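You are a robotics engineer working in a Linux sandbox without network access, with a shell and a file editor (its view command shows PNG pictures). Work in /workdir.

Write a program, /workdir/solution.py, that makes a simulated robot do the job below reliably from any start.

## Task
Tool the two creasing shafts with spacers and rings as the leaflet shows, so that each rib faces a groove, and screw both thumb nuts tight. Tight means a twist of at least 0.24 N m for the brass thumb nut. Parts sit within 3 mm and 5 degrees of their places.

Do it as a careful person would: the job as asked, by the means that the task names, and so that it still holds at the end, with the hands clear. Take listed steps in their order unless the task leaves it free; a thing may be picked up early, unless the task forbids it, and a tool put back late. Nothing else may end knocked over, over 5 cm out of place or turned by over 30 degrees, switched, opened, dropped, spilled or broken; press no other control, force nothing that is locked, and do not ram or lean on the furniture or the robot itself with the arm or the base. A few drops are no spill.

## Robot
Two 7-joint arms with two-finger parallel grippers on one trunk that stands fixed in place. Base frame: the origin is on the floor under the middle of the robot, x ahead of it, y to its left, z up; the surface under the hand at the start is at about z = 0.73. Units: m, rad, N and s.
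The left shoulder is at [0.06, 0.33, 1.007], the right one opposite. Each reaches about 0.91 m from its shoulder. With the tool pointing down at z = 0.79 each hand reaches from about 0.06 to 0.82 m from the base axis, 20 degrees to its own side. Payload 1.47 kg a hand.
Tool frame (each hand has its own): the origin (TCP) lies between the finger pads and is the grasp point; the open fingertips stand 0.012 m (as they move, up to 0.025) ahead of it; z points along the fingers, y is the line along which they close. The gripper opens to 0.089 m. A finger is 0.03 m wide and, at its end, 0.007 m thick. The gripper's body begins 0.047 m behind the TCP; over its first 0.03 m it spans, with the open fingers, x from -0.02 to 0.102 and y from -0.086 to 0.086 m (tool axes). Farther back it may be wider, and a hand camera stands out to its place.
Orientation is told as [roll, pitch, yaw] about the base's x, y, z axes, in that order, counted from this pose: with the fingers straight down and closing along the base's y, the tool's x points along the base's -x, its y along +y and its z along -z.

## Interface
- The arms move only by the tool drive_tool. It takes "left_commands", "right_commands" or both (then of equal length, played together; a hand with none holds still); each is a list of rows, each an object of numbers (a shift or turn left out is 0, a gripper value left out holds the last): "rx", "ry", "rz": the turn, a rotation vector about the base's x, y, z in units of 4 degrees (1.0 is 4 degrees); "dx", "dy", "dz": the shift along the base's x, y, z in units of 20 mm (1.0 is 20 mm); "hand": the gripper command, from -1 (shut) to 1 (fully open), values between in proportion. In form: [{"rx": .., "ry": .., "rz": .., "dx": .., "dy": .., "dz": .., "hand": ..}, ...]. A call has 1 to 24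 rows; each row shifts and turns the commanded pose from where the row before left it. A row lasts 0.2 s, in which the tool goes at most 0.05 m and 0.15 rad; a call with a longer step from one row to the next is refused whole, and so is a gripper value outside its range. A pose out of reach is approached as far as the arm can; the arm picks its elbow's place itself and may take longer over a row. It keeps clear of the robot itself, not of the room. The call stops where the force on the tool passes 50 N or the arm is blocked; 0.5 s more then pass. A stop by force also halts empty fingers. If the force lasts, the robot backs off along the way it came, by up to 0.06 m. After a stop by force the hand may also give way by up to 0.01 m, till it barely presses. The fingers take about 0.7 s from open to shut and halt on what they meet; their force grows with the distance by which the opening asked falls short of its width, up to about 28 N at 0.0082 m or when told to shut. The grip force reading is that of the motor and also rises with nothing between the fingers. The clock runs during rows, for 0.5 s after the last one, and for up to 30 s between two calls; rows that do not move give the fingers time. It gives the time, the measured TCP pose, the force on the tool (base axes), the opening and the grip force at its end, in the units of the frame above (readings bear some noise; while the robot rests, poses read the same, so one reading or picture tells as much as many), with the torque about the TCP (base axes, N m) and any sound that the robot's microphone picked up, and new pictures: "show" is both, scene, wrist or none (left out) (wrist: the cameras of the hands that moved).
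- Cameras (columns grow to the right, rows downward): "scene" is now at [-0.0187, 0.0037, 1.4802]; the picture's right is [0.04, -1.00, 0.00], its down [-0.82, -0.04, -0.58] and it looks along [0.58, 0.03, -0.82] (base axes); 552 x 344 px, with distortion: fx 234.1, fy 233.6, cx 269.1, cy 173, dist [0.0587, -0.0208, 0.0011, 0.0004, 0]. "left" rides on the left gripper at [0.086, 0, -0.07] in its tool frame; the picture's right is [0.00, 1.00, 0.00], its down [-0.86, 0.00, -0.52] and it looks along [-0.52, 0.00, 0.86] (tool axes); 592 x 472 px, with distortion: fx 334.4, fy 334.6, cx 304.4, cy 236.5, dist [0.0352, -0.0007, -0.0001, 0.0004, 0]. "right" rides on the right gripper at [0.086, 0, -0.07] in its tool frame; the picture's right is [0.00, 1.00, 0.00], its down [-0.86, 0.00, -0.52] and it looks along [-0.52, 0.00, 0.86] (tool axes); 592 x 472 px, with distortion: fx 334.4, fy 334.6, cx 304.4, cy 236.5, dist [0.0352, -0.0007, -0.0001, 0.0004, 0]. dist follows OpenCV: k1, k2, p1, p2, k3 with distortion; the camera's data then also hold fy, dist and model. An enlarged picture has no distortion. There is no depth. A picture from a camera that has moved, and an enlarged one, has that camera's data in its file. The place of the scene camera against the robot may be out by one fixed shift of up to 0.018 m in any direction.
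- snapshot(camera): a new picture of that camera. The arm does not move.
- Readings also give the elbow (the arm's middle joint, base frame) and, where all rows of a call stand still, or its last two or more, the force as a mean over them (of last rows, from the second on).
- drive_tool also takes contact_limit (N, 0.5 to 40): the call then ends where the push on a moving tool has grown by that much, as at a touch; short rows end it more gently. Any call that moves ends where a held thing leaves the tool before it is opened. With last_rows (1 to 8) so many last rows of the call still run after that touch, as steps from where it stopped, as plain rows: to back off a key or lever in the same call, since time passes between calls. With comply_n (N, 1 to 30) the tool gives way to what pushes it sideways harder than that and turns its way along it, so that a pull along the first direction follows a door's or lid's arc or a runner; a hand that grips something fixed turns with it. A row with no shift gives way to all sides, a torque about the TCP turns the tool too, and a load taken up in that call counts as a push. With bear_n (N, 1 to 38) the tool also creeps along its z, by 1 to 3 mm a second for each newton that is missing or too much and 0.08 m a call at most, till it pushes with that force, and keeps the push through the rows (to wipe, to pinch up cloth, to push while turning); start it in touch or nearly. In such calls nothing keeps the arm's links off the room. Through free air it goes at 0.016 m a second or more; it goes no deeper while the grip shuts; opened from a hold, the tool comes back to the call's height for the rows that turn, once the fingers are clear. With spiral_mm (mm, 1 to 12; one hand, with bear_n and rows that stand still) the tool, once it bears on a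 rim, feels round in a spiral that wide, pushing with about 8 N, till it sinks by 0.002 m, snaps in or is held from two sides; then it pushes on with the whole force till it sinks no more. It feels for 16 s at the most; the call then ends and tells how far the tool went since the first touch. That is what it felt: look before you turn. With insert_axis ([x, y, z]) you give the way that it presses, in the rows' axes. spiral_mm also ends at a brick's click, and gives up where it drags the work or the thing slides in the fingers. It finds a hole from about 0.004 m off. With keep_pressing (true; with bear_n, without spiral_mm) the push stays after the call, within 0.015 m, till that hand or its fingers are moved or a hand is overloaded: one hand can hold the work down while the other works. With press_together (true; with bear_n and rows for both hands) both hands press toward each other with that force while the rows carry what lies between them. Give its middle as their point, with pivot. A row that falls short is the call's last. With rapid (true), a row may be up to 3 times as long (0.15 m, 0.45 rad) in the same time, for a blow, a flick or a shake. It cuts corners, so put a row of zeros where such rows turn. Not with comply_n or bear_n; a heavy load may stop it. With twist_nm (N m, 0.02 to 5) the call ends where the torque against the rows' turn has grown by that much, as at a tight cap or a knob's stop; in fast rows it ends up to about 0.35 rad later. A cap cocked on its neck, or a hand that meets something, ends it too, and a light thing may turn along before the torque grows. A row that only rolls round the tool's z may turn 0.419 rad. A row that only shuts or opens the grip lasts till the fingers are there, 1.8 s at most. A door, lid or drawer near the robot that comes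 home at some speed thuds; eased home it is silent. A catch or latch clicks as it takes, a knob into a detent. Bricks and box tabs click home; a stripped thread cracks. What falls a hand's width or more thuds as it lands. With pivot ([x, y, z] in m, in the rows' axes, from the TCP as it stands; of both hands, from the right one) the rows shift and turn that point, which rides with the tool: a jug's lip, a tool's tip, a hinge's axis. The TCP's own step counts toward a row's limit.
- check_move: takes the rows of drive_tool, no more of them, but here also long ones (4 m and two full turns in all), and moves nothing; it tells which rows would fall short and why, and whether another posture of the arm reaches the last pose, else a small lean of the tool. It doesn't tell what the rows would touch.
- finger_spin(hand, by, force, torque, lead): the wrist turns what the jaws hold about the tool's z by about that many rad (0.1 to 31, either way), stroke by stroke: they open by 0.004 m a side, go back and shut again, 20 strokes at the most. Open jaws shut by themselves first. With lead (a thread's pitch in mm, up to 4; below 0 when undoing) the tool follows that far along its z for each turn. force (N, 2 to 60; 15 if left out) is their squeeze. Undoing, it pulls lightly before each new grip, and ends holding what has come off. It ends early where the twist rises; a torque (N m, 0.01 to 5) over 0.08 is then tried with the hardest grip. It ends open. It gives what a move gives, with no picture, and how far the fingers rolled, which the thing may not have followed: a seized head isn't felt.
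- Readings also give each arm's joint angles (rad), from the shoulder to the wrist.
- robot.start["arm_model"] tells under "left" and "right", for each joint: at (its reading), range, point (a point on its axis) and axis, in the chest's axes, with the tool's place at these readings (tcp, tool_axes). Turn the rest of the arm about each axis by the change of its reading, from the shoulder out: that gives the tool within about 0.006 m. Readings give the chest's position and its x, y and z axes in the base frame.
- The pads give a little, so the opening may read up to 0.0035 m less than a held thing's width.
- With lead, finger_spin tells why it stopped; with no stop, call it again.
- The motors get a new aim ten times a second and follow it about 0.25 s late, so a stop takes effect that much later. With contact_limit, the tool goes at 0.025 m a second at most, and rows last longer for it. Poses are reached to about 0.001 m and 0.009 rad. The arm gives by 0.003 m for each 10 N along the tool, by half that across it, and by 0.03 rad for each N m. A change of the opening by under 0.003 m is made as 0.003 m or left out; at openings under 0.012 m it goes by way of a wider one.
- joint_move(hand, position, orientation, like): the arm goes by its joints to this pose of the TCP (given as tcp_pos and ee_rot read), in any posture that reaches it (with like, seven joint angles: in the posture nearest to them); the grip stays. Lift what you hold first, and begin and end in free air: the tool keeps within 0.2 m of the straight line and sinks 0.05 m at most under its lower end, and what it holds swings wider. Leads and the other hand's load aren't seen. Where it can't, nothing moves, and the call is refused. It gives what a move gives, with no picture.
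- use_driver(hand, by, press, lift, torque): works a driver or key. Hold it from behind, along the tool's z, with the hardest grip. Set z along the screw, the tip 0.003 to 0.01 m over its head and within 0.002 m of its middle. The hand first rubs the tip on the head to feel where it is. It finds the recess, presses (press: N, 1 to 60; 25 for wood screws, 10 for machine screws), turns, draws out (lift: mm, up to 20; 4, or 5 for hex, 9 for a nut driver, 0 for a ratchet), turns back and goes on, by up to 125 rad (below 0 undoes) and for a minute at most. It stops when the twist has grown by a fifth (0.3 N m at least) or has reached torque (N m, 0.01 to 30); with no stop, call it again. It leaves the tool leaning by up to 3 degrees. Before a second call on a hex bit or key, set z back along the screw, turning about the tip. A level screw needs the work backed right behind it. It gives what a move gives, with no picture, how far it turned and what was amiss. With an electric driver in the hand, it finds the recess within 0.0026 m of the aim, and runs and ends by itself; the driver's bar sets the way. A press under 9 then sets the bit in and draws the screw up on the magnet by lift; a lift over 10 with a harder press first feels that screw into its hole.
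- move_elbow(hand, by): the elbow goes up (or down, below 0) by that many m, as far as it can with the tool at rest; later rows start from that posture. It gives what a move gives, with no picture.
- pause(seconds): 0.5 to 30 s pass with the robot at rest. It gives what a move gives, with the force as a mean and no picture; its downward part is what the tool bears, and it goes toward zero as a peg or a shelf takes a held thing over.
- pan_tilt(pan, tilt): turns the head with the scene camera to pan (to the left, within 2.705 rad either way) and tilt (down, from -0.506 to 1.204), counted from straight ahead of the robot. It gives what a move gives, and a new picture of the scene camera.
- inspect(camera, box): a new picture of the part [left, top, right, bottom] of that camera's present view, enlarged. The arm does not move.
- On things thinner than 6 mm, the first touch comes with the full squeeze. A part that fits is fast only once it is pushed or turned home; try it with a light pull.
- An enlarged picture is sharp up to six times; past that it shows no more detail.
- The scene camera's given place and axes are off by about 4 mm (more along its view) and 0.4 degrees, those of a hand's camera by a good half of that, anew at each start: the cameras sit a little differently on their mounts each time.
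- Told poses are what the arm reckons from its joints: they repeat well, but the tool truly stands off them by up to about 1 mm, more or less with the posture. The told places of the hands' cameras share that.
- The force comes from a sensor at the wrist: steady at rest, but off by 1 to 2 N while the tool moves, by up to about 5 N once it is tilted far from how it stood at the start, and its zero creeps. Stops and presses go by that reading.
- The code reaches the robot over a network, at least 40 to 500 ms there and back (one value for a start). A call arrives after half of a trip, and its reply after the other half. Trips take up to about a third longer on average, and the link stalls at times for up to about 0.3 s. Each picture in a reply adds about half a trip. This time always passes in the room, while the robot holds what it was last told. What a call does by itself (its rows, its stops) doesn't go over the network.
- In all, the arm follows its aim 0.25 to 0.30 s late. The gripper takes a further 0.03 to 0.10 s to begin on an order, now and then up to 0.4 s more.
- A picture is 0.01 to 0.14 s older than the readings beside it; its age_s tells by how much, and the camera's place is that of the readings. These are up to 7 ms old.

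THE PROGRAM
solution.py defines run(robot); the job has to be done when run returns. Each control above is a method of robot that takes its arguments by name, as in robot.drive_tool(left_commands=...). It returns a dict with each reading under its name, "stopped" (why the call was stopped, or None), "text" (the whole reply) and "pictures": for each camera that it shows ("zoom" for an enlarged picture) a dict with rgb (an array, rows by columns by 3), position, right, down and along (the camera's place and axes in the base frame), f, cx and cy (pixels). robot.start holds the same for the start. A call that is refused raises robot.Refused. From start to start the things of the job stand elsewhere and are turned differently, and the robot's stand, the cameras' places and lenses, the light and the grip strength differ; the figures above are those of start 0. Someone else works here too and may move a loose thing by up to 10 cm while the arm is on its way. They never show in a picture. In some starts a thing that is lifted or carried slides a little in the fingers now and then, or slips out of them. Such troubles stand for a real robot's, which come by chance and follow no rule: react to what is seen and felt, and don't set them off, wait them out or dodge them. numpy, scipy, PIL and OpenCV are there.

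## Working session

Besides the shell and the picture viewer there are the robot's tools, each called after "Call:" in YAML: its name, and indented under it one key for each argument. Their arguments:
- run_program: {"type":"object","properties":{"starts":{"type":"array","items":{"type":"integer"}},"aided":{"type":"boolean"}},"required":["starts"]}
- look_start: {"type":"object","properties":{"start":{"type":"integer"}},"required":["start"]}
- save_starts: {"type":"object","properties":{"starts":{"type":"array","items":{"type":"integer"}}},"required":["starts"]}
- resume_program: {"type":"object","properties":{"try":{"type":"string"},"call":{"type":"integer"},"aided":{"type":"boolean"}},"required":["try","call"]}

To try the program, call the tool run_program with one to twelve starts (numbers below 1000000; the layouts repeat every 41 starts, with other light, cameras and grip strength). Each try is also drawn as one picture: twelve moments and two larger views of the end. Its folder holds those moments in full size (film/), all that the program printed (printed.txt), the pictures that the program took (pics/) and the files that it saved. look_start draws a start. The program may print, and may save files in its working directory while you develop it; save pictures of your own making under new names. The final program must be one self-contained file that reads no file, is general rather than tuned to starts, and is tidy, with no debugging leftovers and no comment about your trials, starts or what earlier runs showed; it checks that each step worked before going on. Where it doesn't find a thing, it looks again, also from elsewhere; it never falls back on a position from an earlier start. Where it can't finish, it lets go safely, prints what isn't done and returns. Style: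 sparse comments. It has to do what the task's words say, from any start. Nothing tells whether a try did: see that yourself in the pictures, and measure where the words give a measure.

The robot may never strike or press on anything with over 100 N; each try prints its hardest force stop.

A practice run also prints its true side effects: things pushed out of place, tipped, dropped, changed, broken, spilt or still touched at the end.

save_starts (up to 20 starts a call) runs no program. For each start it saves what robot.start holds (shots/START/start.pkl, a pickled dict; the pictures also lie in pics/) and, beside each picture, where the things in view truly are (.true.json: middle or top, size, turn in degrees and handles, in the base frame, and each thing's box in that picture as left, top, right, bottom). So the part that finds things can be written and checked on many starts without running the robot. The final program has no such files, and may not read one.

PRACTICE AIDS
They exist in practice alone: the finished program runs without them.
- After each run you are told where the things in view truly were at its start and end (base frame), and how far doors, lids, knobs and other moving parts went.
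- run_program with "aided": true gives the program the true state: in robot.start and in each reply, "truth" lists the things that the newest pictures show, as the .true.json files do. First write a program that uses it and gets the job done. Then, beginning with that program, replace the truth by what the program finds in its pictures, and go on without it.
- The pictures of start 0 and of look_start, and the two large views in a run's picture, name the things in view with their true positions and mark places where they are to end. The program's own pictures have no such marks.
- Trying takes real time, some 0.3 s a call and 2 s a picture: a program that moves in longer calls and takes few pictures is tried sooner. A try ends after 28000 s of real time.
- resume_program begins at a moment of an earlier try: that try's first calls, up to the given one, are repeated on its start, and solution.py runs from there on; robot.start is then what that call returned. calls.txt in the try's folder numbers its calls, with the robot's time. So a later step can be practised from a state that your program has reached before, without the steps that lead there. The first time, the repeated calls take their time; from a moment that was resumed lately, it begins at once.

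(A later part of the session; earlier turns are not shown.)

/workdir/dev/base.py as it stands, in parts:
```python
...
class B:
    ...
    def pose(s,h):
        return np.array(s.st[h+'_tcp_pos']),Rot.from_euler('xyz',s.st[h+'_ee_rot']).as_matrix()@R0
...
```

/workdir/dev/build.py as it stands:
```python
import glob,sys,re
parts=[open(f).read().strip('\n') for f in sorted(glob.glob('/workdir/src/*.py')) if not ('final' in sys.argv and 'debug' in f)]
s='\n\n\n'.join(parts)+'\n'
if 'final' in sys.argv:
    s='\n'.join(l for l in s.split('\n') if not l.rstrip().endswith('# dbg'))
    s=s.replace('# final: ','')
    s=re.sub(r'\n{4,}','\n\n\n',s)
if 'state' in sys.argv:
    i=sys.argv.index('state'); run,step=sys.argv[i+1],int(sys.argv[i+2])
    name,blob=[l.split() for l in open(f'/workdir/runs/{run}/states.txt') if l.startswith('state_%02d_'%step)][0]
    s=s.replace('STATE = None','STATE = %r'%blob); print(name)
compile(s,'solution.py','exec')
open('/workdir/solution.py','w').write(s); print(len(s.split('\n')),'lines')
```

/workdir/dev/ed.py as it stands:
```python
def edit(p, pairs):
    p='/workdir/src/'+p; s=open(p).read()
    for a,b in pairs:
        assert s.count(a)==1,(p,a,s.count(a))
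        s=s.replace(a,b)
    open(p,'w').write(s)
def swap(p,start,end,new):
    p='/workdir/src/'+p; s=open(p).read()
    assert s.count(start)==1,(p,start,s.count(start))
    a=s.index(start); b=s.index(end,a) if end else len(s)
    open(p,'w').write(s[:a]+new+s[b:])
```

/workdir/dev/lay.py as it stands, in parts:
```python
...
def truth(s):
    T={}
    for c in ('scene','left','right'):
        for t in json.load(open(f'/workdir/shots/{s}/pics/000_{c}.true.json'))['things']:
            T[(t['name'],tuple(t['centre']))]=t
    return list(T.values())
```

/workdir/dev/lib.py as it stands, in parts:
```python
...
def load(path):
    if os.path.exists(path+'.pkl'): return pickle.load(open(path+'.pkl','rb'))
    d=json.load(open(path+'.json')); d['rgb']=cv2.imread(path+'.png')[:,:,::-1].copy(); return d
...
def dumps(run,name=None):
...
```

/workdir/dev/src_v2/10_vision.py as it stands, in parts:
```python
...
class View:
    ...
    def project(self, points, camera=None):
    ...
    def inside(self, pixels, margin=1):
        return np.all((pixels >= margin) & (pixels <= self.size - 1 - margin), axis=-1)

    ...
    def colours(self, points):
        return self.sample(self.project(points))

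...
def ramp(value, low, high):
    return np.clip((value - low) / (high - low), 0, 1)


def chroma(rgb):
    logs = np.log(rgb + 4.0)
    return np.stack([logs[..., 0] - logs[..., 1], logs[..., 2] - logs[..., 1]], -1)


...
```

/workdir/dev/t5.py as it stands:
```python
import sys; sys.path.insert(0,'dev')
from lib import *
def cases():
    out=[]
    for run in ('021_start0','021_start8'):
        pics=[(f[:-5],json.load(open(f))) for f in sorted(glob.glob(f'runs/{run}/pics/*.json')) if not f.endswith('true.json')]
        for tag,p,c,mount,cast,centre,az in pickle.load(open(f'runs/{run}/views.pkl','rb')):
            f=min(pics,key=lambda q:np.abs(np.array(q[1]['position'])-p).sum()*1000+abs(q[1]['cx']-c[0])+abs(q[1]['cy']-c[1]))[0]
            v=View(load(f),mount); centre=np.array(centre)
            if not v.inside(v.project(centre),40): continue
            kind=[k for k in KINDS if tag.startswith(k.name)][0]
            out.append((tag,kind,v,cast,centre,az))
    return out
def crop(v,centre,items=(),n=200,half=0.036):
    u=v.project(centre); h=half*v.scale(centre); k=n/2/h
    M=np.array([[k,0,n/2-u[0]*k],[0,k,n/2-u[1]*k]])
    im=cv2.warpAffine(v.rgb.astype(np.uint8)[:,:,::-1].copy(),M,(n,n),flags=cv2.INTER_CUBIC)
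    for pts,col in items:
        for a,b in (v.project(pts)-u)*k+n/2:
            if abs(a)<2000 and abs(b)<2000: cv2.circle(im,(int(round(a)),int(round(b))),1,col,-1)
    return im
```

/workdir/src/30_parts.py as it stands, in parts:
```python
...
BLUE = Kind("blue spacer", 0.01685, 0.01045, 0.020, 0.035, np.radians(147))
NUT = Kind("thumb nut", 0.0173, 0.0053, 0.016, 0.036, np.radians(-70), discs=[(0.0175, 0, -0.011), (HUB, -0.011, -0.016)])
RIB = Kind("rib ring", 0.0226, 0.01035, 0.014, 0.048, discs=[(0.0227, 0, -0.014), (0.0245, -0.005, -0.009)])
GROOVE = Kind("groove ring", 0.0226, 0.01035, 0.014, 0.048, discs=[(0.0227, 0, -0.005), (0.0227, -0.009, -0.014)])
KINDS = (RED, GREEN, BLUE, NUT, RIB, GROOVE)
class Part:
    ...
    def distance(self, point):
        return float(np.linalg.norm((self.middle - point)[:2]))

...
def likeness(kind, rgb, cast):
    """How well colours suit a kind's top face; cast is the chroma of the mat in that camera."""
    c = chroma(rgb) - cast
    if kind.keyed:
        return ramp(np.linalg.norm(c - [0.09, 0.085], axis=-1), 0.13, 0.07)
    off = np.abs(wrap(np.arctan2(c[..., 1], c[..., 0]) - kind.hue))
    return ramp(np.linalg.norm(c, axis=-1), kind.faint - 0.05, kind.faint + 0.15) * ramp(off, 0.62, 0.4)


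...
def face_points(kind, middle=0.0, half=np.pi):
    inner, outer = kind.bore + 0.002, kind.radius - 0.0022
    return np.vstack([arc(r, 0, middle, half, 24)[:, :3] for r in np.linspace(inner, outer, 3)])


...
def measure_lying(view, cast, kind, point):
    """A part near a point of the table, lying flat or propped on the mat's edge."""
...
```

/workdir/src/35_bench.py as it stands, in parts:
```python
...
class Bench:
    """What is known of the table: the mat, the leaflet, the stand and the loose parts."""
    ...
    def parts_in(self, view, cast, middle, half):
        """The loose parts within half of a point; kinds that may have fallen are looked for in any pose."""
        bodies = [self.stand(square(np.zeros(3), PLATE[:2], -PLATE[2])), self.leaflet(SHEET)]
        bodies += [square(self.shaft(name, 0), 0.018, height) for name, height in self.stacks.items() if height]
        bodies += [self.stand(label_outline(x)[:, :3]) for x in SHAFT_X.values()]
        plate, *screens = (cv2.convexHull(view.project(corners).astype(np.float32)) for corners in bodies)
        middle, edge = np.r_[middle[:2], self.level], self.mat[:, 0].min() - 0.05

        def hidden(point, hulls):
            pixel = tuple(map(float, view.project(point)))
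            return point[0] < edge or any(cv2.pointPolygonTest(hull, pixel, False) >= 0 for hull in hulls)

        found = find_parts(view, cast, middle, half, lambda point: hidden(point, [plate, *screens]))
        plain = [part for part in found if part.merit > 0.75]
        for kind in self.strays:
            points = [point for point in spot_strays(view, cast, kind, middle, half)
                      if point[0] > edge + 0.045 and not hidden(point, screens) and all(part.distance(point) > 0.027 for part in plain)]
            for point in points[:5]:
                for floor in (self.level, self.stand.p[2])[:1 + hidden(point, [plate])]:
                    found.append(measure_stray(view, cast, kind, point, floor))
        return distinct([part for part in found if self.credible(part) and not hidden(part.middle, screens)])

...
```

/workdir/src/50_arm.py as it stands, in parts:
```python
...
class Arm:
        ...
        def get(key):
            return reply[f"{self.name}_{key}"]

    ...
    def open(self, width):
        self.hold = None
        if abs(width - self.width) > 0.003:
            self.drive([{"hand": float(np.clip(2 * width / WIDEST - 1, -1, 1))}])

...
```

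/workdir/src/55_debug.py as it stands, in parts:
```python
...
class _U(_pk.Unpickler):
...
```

View /tmp/m.png

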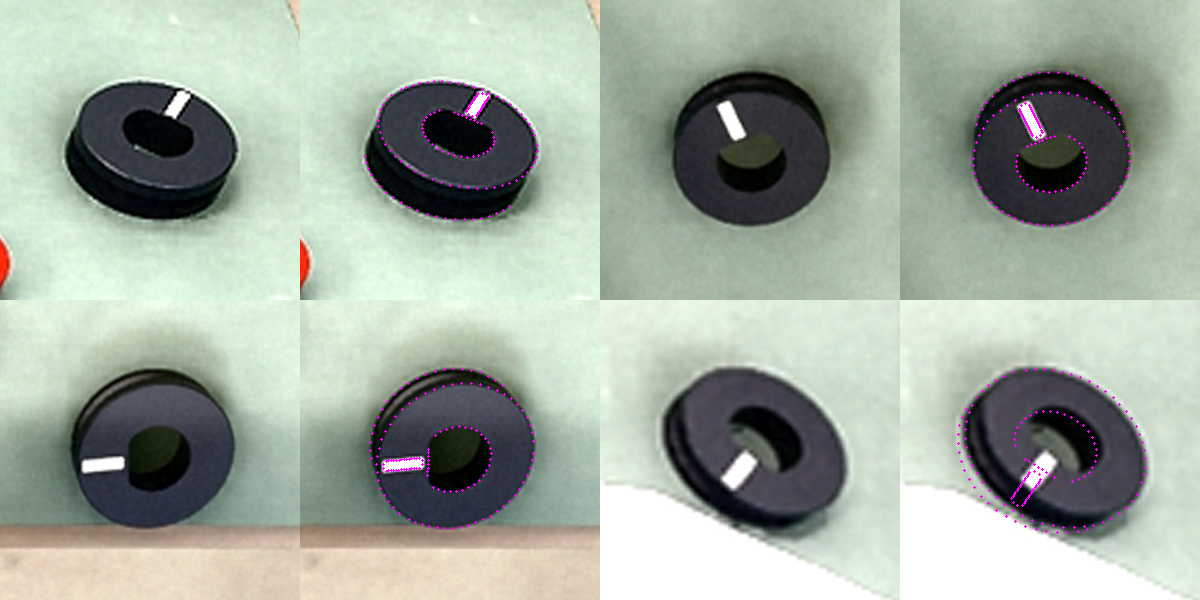

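```bash
cd /workdir && cat > /tmp/g.py <<'E'
import sys; sys.path.insert(0,'dev')
from t5 import *
import collections
for run in sorted(glob.glob('runs/022_*'))+sorted(glob.glob('runs/014_*'))+['runs/012_start0','runs/012_start20']:
    s=int(run.split('start')[1]); T=truth(s); out=collections.defaultdict(list)
    for n,(view,cast,middle,half,*_) in dumps(run,'find_parts'):
        cam='scene' if view.camera.p[2]>1.3 else 'hand'
        for t in T:
            if 'ring' not in t['name']: continue
            kind=RIB if 'rib' in t['name'] else GROOVE
            c=np.r_[t['centre'][:2],0.75]
            if not view.inside(view.project(c),40): continue
            P=measure_lying(view,cast,kind,c)
            if P.support<0.8 or not P.marked: continue
            face=view.colours(P.pose(face_points(kind)))
            out[kind.name[:3],cam].append([*np.median(chroma(face)-cast,axis=0),np.median(face),P.merit/P.support])
    for k,v in sorted(out.items()):
        v=np.array(v); print(run[5:],*k,len(v),v.min(0).round(2),v.max(0).round(2))
E
python3 /tmp/g.py 2>&1 | grep -v "^$" | awk '{$1=$1};1' | cut -c1-110
```

```text
022_start17 gro hand 3 [ 0.08 0.12 39.28 0.77] [ 0.09 0.18 82.01 1. ]
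022_start17 gro scene 3 [ 0.07 0.12 43.22 0.92] [ 0.08 0.18 75.49 1. ]
022_start17 rib hand 10 [3.000e-02 8.000e-02 9.343e+01 9.400e-01] [9.0000e-02 1.5000e-01 2.4363e+02 1.0000e+00
022_start17 rib scene 6 [8.0000e-02 7.0000e-02 2.1575e+02 1.0000e+00] [8.0000e-02 7.0000e-02 2.3483e+02 1.0000
022_start2 gro hand 5 [ 0.05 0.11 32.06 0.84] [ 0.08 0.17 78.65 1. ]
022_start2 gro scene 5 [ 0.04 0.17 29.41 0.4 ] [ 0.06 0.21 42.01 0.97]
022_start2 rib hand 8 [6.0000e-02 7.0000e-02 1.1761e+02 1.0000e+00] [1.0000e-01 1.4000e-01 2.3281e+02 1.0000e+
022_start2 rib scene 4 [9.0000e-02 7.0000e-02 1.2706e+02 1.0000e+00] [9.0000e-02 7.0000e-02 1.8105e+02 1.0000e
022_start20 gro hand 6 [ 0.09 0.1 51.11 1. ] [ 0.1 0.13 90.19 1. ]
022_start20 gro scene 5 [ 0.09 0.12 39.02 1. ] [ 0.09 0.14 67.81 1. ]
022_start20 rib hand 7 [6.0000e-02 7.0000e-02 1.4761e+02 1.0000e+00] [9.0000e-02 1.3000e-01 2.1627e+02 1.0000e
022_start20 rib scene 4 [8.0000e-02 7.0000e-02 1.4458e+02 1.0000e+00] [8.0000e-02 7.0000e-02 1.8078e+02 1.0000
022_start21 gro hand 4 [ 0.09 0.1 21.07 0.73] [ 0.13 0.18 67.94 1. ]
022_start21 gro scene 3 [ 0.09 0.12 30.19 1. ] [ 0.11 0.16 54.52 1. ]
022_start21 rib hand 5 [7.0000e-02 7.0000e-02 1.0365e+02 1.0000e+00] [9.0000e-02 1.1000e-01 1.9695e+02 1.0000e
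022_start21 rib scene 4 [8.0000e-02 7.0000e-02 1.1381e+02 1.0000e+00] [9.0000e-02 7.0000e-02 1.2624e+02 1.0000
022_start31 gro hand 8 [1.000e-02 1.400e-01 2.397e+01 3.500e-01] [ 0.09 0.31 56.29 1. ]
022_start31 gro scene 6 [ 0.08 0.13 30.56 1. ] [ 0.11 0.17 39.22 1. ]
022_start31 rib hand 7 [8.0000e-02 7.0000e-02 1.8322e+02 1.0000e+00] [9.0000e-02 8.0000e-02 2.5448e+02 1.0000e
022_start31 rib scene 5 [8.0000e-02 7.0000e-02 1.1406e+02 1.0000e+00] [9.0000e-02 7.0000e-02 1.3824e+02 1.0000
022_start39 gro hand 6 [ 0.06 0.11 28.86 0.43] [ 0.1 0.21 65.5 1. ]
022_start39 gro scene 4 [ 0.08 0.11 39.44 0.98] [ 0.1 0.14 66.86 1. ]
022_start39 rib hand 5 [7.0000e-02 7.0000e-02 1.7511e+02 1.0000e+00] [9.0000e-02 9.0000e-02 2.5405e+02 1.0000e
022_start39 rib scene 3 [8.0000e-02 7.0000e-02 1.2013e+02 1.0000e+00] [8.0000e-02 7.0000e-02 1.7164e+02 1.0000
014_start0 gro hand 8 [1.000e-02 1.300e-01 3.451e+01 3.400e-01] [ 0.1 0.28 68.43 1. ]
014_start0 gro scene 4 [ 0.08 0.13 33.72 0.59] [ 0.08 0.2 70.86 1. ]
014_start0 rib hand 8 [5.000e-02 5.000e-02 8.185e+01 1.000e+00] [9.000e-02 1.500e-01 2.534e+02 1.000e+00]
014_start0 rib scene 4 [8.0000e-02 6.0000e-02 1.2936e+02 1.0000e+00] [9.0000e-02 7.0000e-02 1.5615e+02 1.0000e
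014_start17 gro hand 2 [ 0.08 0.12 76.53 1. ] [ 0.09 0.12 78.71 1. ]
014_start17 gro scene 3 [ 0.07 0.12 43.24 0.9 ] [ 0.08 0.18 75.27 1. ]
014_start17 rib hand 10 [3.000e-02 7.000e-02 9.055e+01 9.400e-01] [9.0000e-02 1.5000e-01 2.5279e+02 1.0000e+00
014_start17 rib scene 6 [8.0000e-02 7.0000e-02 2.1635e+02 1.0000e+00] [8.0000e-02 7.0000e-02 2.3479e+02 1.0000
014_start2 gro hand 5 [ 0.06 0.11 38.84 0.92] [8.000e-02 1.600e-01 8.939e+01 1.000e+00]
014_start2 gro scene 12 [ 0.03 0.16 29.92 0.41] [ 0.06 0.21 42.81 1. ]
014_start2 rib hand 8 [8.0000e-02 7.0000e-02 1.1726e+02 1.0000e+00] [1.0000e-01 1.0000e-01 2.3695e+02 1.0000e+
014_start2 rib scene 9 [9.0000e-02 7.0000e-02 1.2769e+02 1.0000e+00] [9.0000e-02 7.0000e-02 1.8222e+02 1.0000e
014_start39 gro hand 6 [ 0.07 0.11 27.11 0.41] [ 0.09 0.22 59.49 1. ]
014_start39 gro scene 4 [ 0.08 0.11 39.53 0.96] [ 0.1 0.14 67. 1. ]
014_start39 rib hand 5 [8.0000e-02 7.0000e-02 1.6439e+02 1.0000e+00] [9.0000e-02 9.0000e-02 2.5457e+02 1.0000e
014_start39 rib scene 4 [8.0000e-02 6.0000e-02 1.2011e+02 1.0000e+00] [9.0000e-02 7.0000e-02 1.7156e+02 1.0000
Traceback (most recent call last):
File "/tmp/g.py", line 6, in <module>
for n,(view,cast,middle,half,*_) in dumps(run,'find_parts'):
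~~~~~^^^^^^^^^^^^^^^^^^
File "/workdir/dev/lib.py", line 30, in dumps
with open(run+'/dump.pkl','rb') as f:
~~~~^^^^^^^^^^^^^^^^^^^^^^
FileNotFoundError: [Errno 2] No such file or directory: 'runs/012_start0/dump.pkl'
```

```bash
cd /workdir && python3 - <<'E'
import sys; sys.path.insert(0,'/workdir/dev')
from ed import *
edit('30_parts.py',[('''        return ramp(np.linalg.norm(c - [0.09, 0.085], axis=-1), 0.13, 0.07)
''','''        dusk = 4 / (rgb[..., 1] + 4)
        return ramp(np.hypot(c[..., 0] - 0.08, c[..., 1] - 0.07 - dusk) - 0.7 * dusk, 0.12, 0.06)
''')])
edit('35_bench.py',[('[:1 + hidden(point, [plate])]','[:1 + (kind is not BLUE and hidden(point, [plate]))]')])
E
cat > dev/t9.py <<'E'
from t5 import *
from lib import _U
import base64,zlib,io
K={k.name:k for k in KINDS}; K['brass thumb nut']=NUT
for run in sys.argv[1:]:
    S=[(int(n.split('_')[2][:-4]),b) for n,b in (l.split() for l in open(f'/workdir/runs/{run}/states.txt'))]
    low=[]; n_found=0
    for n,(view,cast,middle,half,*_) in dumps(run,'find_parts'):
        num=int(os.path.basename(view.file)[:3])
        blob=([b for c,b in S if c*1.1<=num] or [S[0][1]])[-1]
        b=Bench(); b.__dict__.update(_U(io.BytesIO(zlib.decompress(base64.b64decode(blob)))).load()['bench']); b.strays=set()
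        T=truth(int(run.split('start')[1]))
        for p in b.parts_in(view,cast,middle,half):
            n_found+=1
            known=any(K.get(t['name']) is p.kind and p.distance(np.array(t['centre']))<0.008 for t in T)
            if not known or p.merit<0.65: low.append((num,p.kind.name[:3],*p.middle[:2].round(3).tolist(),round(p.merit,2),'' if known else '?'))
    print(run,n_found,low)
E
(python3 dev/t9.py 022_start{20,2,39} > /tmp/a.txt 2>&1 & python3 dev/t9.py 022_start{31,17,21} > /tmp/b.txt 2>&1; wait); cat /tmp/a.txt /tmp/b.txt
```

```text
022_start20 53 [(26, 'thu', 0.752, -0.333, 0.84, '?'), (201, 'gre', 0.582, -0.173, 0.95, '?'), (203, 'gre', 0.582, -0.173, 0.93, '?'), (307, 'thu', 0.751, -0.332, 0.83, '?'), (347, 'gro', 0.541, 0.003, 0.81, '?'), (350, 'gro', 0.541, 0.002, 0.84, '?'), (450, 'red', 0.542, 0.002, 0.97, '?'), (453, 'red', 0.542, 0.001, 0.97, '?'), (471, 'thu', 0.752, -0.333, 0.84, '?'), (478, 'thu', 0.752, -0.333, 0.83, '?'), (498, 'thu', 0.751, -0.331, 0.92, '?')]
022_start2 52 [(20, 'thu', 0.521, -0.458, 1.0, '?'), (263, 'blu', 0.499, 0.191, 0.99, '?'), (265, 'blu', 0.499, 0.192, 0.95, '?'), (410, 'red', 0.545, 0.022, 0.99, '?'), (412, 'red', 0.546, 0.022, 0.99, '?'), (436, 'thu', 0.521, -0.459, 0.93, '?'), (448, 'thu', 0.502, -0.425, 1.0, '?'), (450, 'thu', 0.502, -0.425, 0.86, '?')]
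022_start39 44 [(20, 'thu', 0.513, -0.269, 0.93, '?'), (78, 'red', 0.515, 0.309, 0.97, '?'), (228, 'thu', 0.514, -0.271, 0.89, '?'), (305, 'thu', 0.513, -0.27, 0.91, '?'), (543, 'thu', 0.515, -0.27, 0.88, '?')]
022_start31 64 [(23, 'thu', 0.55, -0.427, 0.91, '?'), (148, 'rib', 0.687, 0.224, 0.92, '?'), (278, 'thu', 0.551, -0.426, 0.81, '?'), (289, 'thu', 0.551, -0.427, 0.84, '?'), (292, 'thu', 0.55, -0.427, 0.89, '?'), (326, 'thu', 0.55, -0.427, 0.88, '?'), (336, 'thu', 0.552, -0.427, 0.82, '?')]
022_start17 51 [(22, 'thu', 0.239, -0.578, 0.72, '?'), (294, 'thu', 0.239, -0.579, 0.88, '?'), (295, 'gro', 0.266, -0.483, 0.93, '?'), (302, 'gro', 0.264, -0.485, 0.8, '?'), (314, 'gro', 0.268, -0.477, 0.85, '?'), (316, 'gro', 0.268, -0.477, 0.84, '?'), (575, 'thu', 0.238, -0.581, 0.75, '?')]
022_start21 42 [(28, 'thu', 0.728, 0.456, 0.92, '?'), (297, 'blu', 0.67, -0.257, 0.89, '?'), (341, 'gro', 0.512, -0.06, 0.84, '?'), (343, 'gro', 0.513, -0.061, 0.8, '?'), (555, 'thu', 0.723, 0.454, 0.76, '?')]
```

```bash
cd /workdir && wc -l src/* && python3 dev/build.py && wc -l solution.py && ls runs | tail -20
```

```text
    6 src/00_head.py
  273 src/10_vision.py
   82 src/20_stand.py
  297 src/30_parts.py
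  181 src/35_bench.py
  130 src/40_hand.py
  177 src/45_plan.py
  154 src/50_arm.py
   58 src/55_debug.py
  469 src/60_job.py
 1827 total
1846 lines
1845 solution.py
014_start0
014_start17
014_start2
014_start39
015_start0
016_start0
017_start0
017_start17
018_start17
019_start0
020_start0
021_start0
021_start8
022_start17
022_start2
022_start20
022_start21
022_start31
022_start39
023_start20
```

```bash
cd /workdir && cat src/00_head.py src/10_vision.py src/20_stand.py
```

```text
import contextlib
import itertools

import cv2
import numpy as np
from scipy.spatial.transform import Rotation
def unit(v):
    return v / np.linalg.norm(v, axis=-1, keepdims=True)


def wrap(a):
    return (a + np.pi) % (2 * np.pi) - np.pi


def heading(v):
    return float(np.arctan2(v[1], v[0]))


def toward(angle):
    return np.array([np.cos(angle), np.sin(angle), 0.0])


def turn(rotvec):
    return Rotation.from_rotvec(rotvec).as_matrix()


class Pose:
    def __init__(self, p, R=None):
        self.p = np.array(p, float)
        self.R = np.eye(3) if R is None else np.array(R, float)

    def __call__(self, points):
        return np.asarray(points) @ self.R.T + self.p

    def __mul__(self, other):
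        return Pose(self(other.p), self.R @ other.R)

    def inverse(self):
        return Pose(-self.R.T @ self.p, self.R.T)

    def nudged(self, step):
        return self * Pose(step[:3], turn(step[3:6]))

    @property
    def yaw(self):
        return heading(self.R[:, 0])

    @property
    def lean(self):
        return float(np.arccos(np.clip(self.R[2, 2], -1, 1)))


def upright(p, yaw=0.0):
    return Pose(p, turn([0, 0, yaw]))


class View:
    """A picture with its camera; mount is the correction of the camera's told pose."""

    def __init__(self, picture, mount=None):
        self.rgb = np.asarray(picture["rgb"], np.float32)
        self.size = np.array(self.rgb.shape[1::-1])
        axes = np.column_stack([picture[k] for k in ("right", "down", "along")])
        self.told = Pose(picture["position"], Rotation.from_matrix(axes).as_matrix())
        self.camera = self.told if mount is None else self.told.nudged(mount)
        self.f = np.array([picture["f"], picture.get("fy", picture["f"])], float)
        self.c = np.array([picture["cx"], picture["cy"]], float)
        self.dist = np.array(picture.get("dist", np.zeros(5)), float)
        self.soft = cv2.GaussianBlur(self.rgb, (0, 0), 0.8)
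        self.fields = {}

    def project(self, points, camera=None):
        camera = camera or self.camera
        local = (np.asarray(points) - camera.p) @ camera.R
        depth = np.maximum(local[..., 2], 1e-3)
        x, y = np.clip(local[..., 0] / depth, -3, 3), np.clip(local[..., 1] / depth, -3, 3)
        k1, k2, p1, p2, k3 = self.dist
        r2 = np.minimum(x * x + y * y, 2.5)
        gain = 1 + r2 * (k1 + r2 * (k2 + r2 * k3))
        u = x * gain + 2 * p1 * x * y + p2 * (r2 + 2 * x * x)
        v = y * gain + 2 * p2 * x * y + p1 * (r2 + 2 * y * y)
        return np.stack([u, v], -1) * self.f + self.c

    def rays(self, pixels):
        matrix = np.array([[self.f[0], 0, self.c[0]], [0, self.f[1], self.c[1]], [0, 0, 1]])
        flat = cv2.undistortPoints(np.array(pixels, float).reshape(-1, 1, 2), matrix, self.dist)[:, 0]
        return np.column_stack([flat, np.ones(len(flat))]) @ self.camera.R.T

    def on_level(self, pixels, z):
        rays = self.rays(pixels)
        return self.camera.p + rays * ((z - self.camera.p[2]) / np.minimum(rays[:, 2], -1e-3))[:, None]

    def inside(self, pixels, margin=1):
        return np.all((pixels >= margin) & (pixels <= self.size - 1 - margin), axis=-1)

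    def sample(self, pixels, image=None):
        image = self.soft if image is None else image
        grid = np.asarray(pixels, np.float32)
        shape = grid.shape[:-1]
        grid = grid.reshape(shape[0], -1, 2)
        values = cv2.remap(image, grid, None, cv2.INTER_LINEAR, borderMode=cv2.BORDER_REPLICATE)
        return values.reshape(shape + image.shape[2:])

    def colours(self, points):
        return self.sample(self.project(points))

    def scale(self, point):
        """Pixels per metre at a point."""
        return self.f[0] / max((point - self.camera.p) @ self.camera.R[:, 2], 1e-3)


# An outline is an array of rows [x, y, z, tangent x, y, z] in its thing's own frame.
def arc(radius, z, middle=0.0, half=np.pi, count=48):
    a = middle + half * (2 * (np.arange(count) + 0.5) / count - 1)
    zero = np.zeros(count)
    return np.column_stack([radius * np.cos(a), radius * np.sin(a), zero + z, -np.sin(a), np.cos(a), zero])


def segment(a, b, count, inset=0.08):
    a, b = np.array(a, float), np.array(b, float)
    points = a + np.linspace(inset, 1 - inset, count)[:, None] * (b - a)
    return np.hstack([points, np.tile(unit(b - a), (count, 1))])


def flanks(radius, low, high, eye, count):
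    """The two lines in which an upright cylinder is seen to end."""
    spread = np.arccos(min(radius / max(np.hypot(eye[0], eye[1]), 1e-6), 1.0))
    feet = [radius * toward(heading(eye) + side * spread) for side in (-1, 1)]
    return np.vstack([segment(f + [0, 0, low], f + [0, 0, high], count) for f in feet])


def frame(x0, x1, y0, y1, z, step):
    corners = [(x0, y0, z), (x1, y0, z), (x1, y1, z), (x0, y1, z)]
    sides = zip(corners, corners[1:] + corners[:1])
    return np.vstack([segment(a, b, max(3, int(np.linalg.norm(np.subtract(a, b)) / step))) for a, b in sides])


def normals_of(view, pose, outline):
    pixels = view.project(pose(outline[:, :3]))
    along = unit(view.project(pose(outline[:, :3] + 1e-4 * outline[:, 3:])) - pixels + 1e-12)
    return pixels, along[:, ::-1] * [1, -1], along


def edge_profiles(view, pose, outline, reach):
    """Edge strength across each point of an outline, from -reach to reach pixels."""
    pixels, across, along = normals_of(view, pose, outline)
    offsets = np.arange(-np.ceil(reach) - 1, np.ceil(reach) + 1.25, 0.5)
    grid = pixels[:, None] + offsets[None, :, None] * across[:, None]
    profile = np.mean([view.sample(grid + k * along[:, None]) for k in (-1.5, 0, 1.5)], axis=0)
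    profile = np.sqrt(profile + 12)
    strength = np.linalg.norm(profile[:, 4:] - profile[:, :-4], axis=2)
    return pixels, across, offsets[2:-2], strength * view.inside(grid[:, 2:-2], 2)


class Matches:
    """Edges found in one picture near the points of an outline."""

    def __init__(self, view, pose, outline, reach):
        pixels, across, offsets, strength = edge_profiles(view, pose, outline, reach)
        middle = strength[:, 1:-1]
        peaks = (middle >= strength[:, :-2]) & (middle > strength[:, 2:]) & (middle > 0.35)
        merit = peaks * np.sqrt(middle) * np.exp(-0.5 * (offsets[1:-1] / (0.6 * reach)) ** 2)
        best = merit.argmax(axis=1) + 1
        rows = np.arange(len(best))
        left, top, right = (strength[rows, best + k] for k in (-1, 0, 1))
        shift = offsets[best] + 0.25 * (right - left) / np.maximum(2 * top - left - right, 1e-6)
        visible = view.inside(pixels, 3)
        keep = peaks.any(axis=1) & visible
        self.view, self.visible = view, int(visible.sum())
        self.points, self.across = outline[keep, :3], across[keep]
        self.pixels = (pixels + shift[:, None] * across)[keep]
        self.weight = np.sqrt(np.minimum(top[keep] / 1.5, 1.0))

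    def errors(self, pose, camera=None):
        return np.sum((self.view.project(pose(self.points), camera) - self.pixels) * self.across, axis=1)

    def support(self, pose, within):
        return float(np.sum(np.abs(self.errors(pose)) < within)) / max(self.visible, 20)


def robust_solve(errors, weight, spread, noise, start=None):
    """Parameters with a zero-mean prior of the given spread that minimise the errors, outliers aside."""
    spread = np.asarray(spread, float)
    x = np.zeros(len(spread)) if start is None else np.array(start, float)
    free = np.flatnonzero(spread > 0)
    for _ in range(2):
        base = errors(x)
        slopes = np.column_stack([(errors(x + 1e-5 * np.eye(len(x))[i]) - base) / 1e-5 for i in free])
        step = np.zeros(len(free))
        for _ in range(6):
            w = weight ** 2 / (noise ** 2 + (base + slopes @ step) ** 2)
            prior = 1 / spread[free] ** 2
            step = -np.linalg.solve(slopes.T @ (slopes * w[:, None]) + np.diag(prior),
                                    slopes.T @ (w * base) + prior * x[free])
        x[free] += step
    return x


def fit(views, shape, pose, spread, reaches):
    """Pull a shape's outline onto the pictures' edges; gives the pose and the share of edges found."""
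    x = np.zeros(6)
    for reach in reaches:
        now = pose.nudged(x)
        found = [Matches(v, now, shape(now.inverse()(v.camera.p)), max(reach * v.scale(now.p), 2.0)) for v in views]
        weight = np.concatenate([m.weight for m in found])
        if len(weight) < 12:
            return now, 0.0
        noise = max(0.25 * reach * views[0].scale(now.p), 0.6)
        x = robust_solve(lambda y: np.concatenate([m.errors(pose.nudged(y)) for m in found]), weight, spread, noise, x)
    now = pose.nudged(x)
    return now, float(np.mean([m.support(now, max(0.0004 * m.view.scale(now.p), 0.9)) for m in found]))


def lattice(*axes):
    return np.stack(np.meshgrid(*axes, indexing="ij"), -1).reshape(-1, len(axes))


def span(half, step):
    return np.arange(-round(half / step), round(half / step) + 1) * step


def ramp(value, low, high):
    return np.clip((value - low) / (high - low), 0, 1)


def chroma(rgb):
    logs = np.log(rgb + 4.0)
    return np.stack([logs[..., 0] - logs[..., 1], logs[..., 2] - logs[..., 1]], -1)


def edge_field(image, blur):
    """Edge direction as a double angle, near unit length at clear edges."""
    smooth = cv2.GaussianBlur(np.sqrt(image + 12), (0, 0), blur)
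    gx, gy = (cv2.Sobel(smooth, cv2.CV_32F, *order) * blur / 8 for order in ((1, 0), (0, 1)))
    xx, yy, xy = (gx * gx).sum(2), (gy * gy).sum(2), (gx * gy).sum(2)
    return np.dstack([xx - yy, 2 * xy]) / (xx + yy + 0.25 ** 2)[..., None]


def edge_scores(view, shape, pose, steps, grain):
    """How well the outline lies on edges after each of the given small changes of a pose."""
    blur = round(max(0.8, grain * view.scale(pose.p)), 1)
    if blur not in view.fields:
        view.fields[blur] = edge_field(view.rgb, blur)
    outline = shape(pose.inverse()(view.camera.p))
    across = normals_of(view, pose, outline)[1]
    double = np.column_stack([across[:, 0] ** 2 - across[:, 1] ** 2, 2 * across[:, 0] * across[:, 1]])
    points = np.einsum("kij,nj->kni", turn(steps[:, 3:]), outline[:, :3]) + steps[:, None, :3]
    return np.maximum((view.sample(view.project(pose(points)), view.fields[blur]) * double).sum(2), 0).mean(1)


def best_pose(view, shape, pose, steps, grain):
    scores = edge_scores(view, shape, pose, steps, grain) - 0.08 * np.linalg.norm(steps[:, 3:5], axis=1)
    return pose.nudged(steps[scores.argmax()])


class Plan:
    """A picture laid onto a level plane."""

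    def __init__(self, view, middle, half, z, step):
        self.x, self.y = (middle[i] + span(half[i], step) for i in (0, 1))
        self.z, self.step = z, step
        pixels = view.project(lattice(self.x, self.y, [z]).reshape(len(self.x), len(self.y), 3))
        blur = 0.4 * step * view.scale(np.r_[middle[:2], z])
        self.rgb = view.sample(pixels, cv2.GaussianBlur(view.rgb, (0, 0), max(blur, 0.4)))
        self.seen = view.inside(pixels)

    def offsets(self, half):
        return np.meshgrid(span(half, self.step), span(half, self.step), indexing="ij")

    def mean_over(self, image, kernel):
        kernel = kernel.astype(np.float32)
        return cv2.filter2D(image.astype(np.float32), -1, kernel / np.abs(kernel).sum(), borderType=cv2.BORDER_CONSTANT)

    def peaks(self, score, least, apart):
        size = 2 * int(apart / self.step) + 1
        score = score.astype(np.float32)
        found = np.argwhere((score >= cv2.dilate(score, np.ones((size, size)))) & (score > least) & self.seen)
        found = sorted(found, key=lambda ij: -score[tuple(ij)])
        return [(float(score[i, j]), np.array([self.x[i], self.y[j], self.z])) for i, j in found]
# The stand's frame lies in the middle of its plate's top; the flats face its -y.
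PLATE = np.array([0.12, 0.045, 0.02])
SHAFT_X = {"rib": -0.062, "groove": 0.062}
TIP = 0.1342
LEAD = 0.0015 / (2 * np.pi)


def label_outline(x):
    return frame(x - 0.02, x + 0.02, -0.042, -0.03, 0.0, 0.004)


def stand_shape(stacks=None):
    """Outline of the stand as seen from an eye; stacks holds the height of the parts on each shaft."""
    def shape(eye):
        x, y = PLATE[:2] - 0.0004
        pieces = [label_outline(at) for at in SHAFT_X.values()]
        for side in (-1, 1):
            if side * eye[1] < y:
                pieces.append(segment((-x, side * y, 0), (x, side * y, 0), 40, 0.02))
            if side * eye[0] < x:
                pieces.append(segment((side * x, -y, 0), (side * x, y, 0), 15, 0.05))
        outline = np.vstack(pieces)
        for name, at in SHAFT_X.items():
            stack = stacks[name] if stacks else 0.0
            outline = outline[~hidden_by_post(outline, eye, at, 0.011, TIP)]
            if stack:
                outline = outline[~hidden_by_post(outline, eye, at, 0.025, stack)]
        for name, at in SHAFT_X.items():
            if not stacks or stacks[name] < TIP - 0.01:
                tip = tip_outline(eye - [at, 0, 0], not stacks or stacks[name] < 0.108)
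                outline = np.vstack([outline, tip + [at, 0, 0, 0, 0, 0]])
        return outline
    return shape


def hidden_by_post(outline, eye, at, radius, height):
    share = np.linspace(0, 1, 24)[:, None, None] * min(height / max(eye[2], 1e-3), 1)
    path = outline[:, :3] + share * (eye - outline[:, :3])
    return np.any(np.hypot(path[..., 0] - at, path[..., 1]) < radius, axis=0)


def tip_outline(eye, bare):
    near = heading(eye)
    pieces = [flanks(0.00495, 0.119, 0.132, eye, 10), arc(0.004, TIP, count=24), arc(0.00495, 0.1338, near, 1.2, 8)]
    if bare:
        for radius, z in ((0.0099, 0.1088), (0.0075, 0.1132)):
            rim = arc(radius, z, np.pi / 2, 2.1, 24)
            pieces.append(rim[unit(rim[:, :2]) @ toward(near)[:2] > -0.3])
    return np.vstack(pieces)


def measure_tip(view, foot, stack):
    """The tip of the shaft that stands near a pose, and its support."""
    def shape(eye):
        return tip_outline(eye, stack < 0.108)

    pose = best_pose(view, shape, foot, lattice(span(0.005, 0.0005), span(0.005, 0.0005), [0], [0], [0], [0]), 0.0003)
    pose, support = fit([view], shape, pose, [0.002, 0.002, 0, 0, 0, 0], (0.001, 0.0006, 0.0004))
    return pose([0, 0, TIP]), support


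def calibrate(pictures, stand, stacks):
    """Mount correction of a hand's camera, with the stand's pose, from pictures at several turns of the wrist."""
    shape = stand_shape(stacks)
    spread = np.r_[0.003, 0.003, 0.005, [0.005] * 3, 0.004, 0.004, 0, 0, 0, 0.03, [0.0004] * 3 * len(pictures)]
    x = np.zeros(len(spread))

    def mount(y, index):
        return y[:6] + np.r_[y[12 + 3 * index:15 + 3 * index], 0, 0, 0]

    for reach in (0.008, 0.006, 0.004, 0.002, 0.001):
        pose = stand.nudged(x[6:12])
        views = [View(p, mount(x, i)) for i, p in enumerate(pictures)]
        found = [Matches(v, pose, shape(pose.inverse()(v.camera.p)), max(2.5, reach * v.scale(pose.p))) for v in views]

        def errors(y):
            moved = stand.nudged(y[6:12])
            return np.concatenate([m.errors(moved, m.view.told.nudged(mount(y, i))) for i, m in enumerate(found)])

        x = robust_solve(errors, np.concatenate([m.weight for m in found]), spread, max(0.6, 400 * reach), x)
    support = float(np.sum(np.abs(errors(x)) < 1.0)) / max(sum(m.visible for m in found), 1)
    return x[:6], stand.nudged(x[6:12]), support
```

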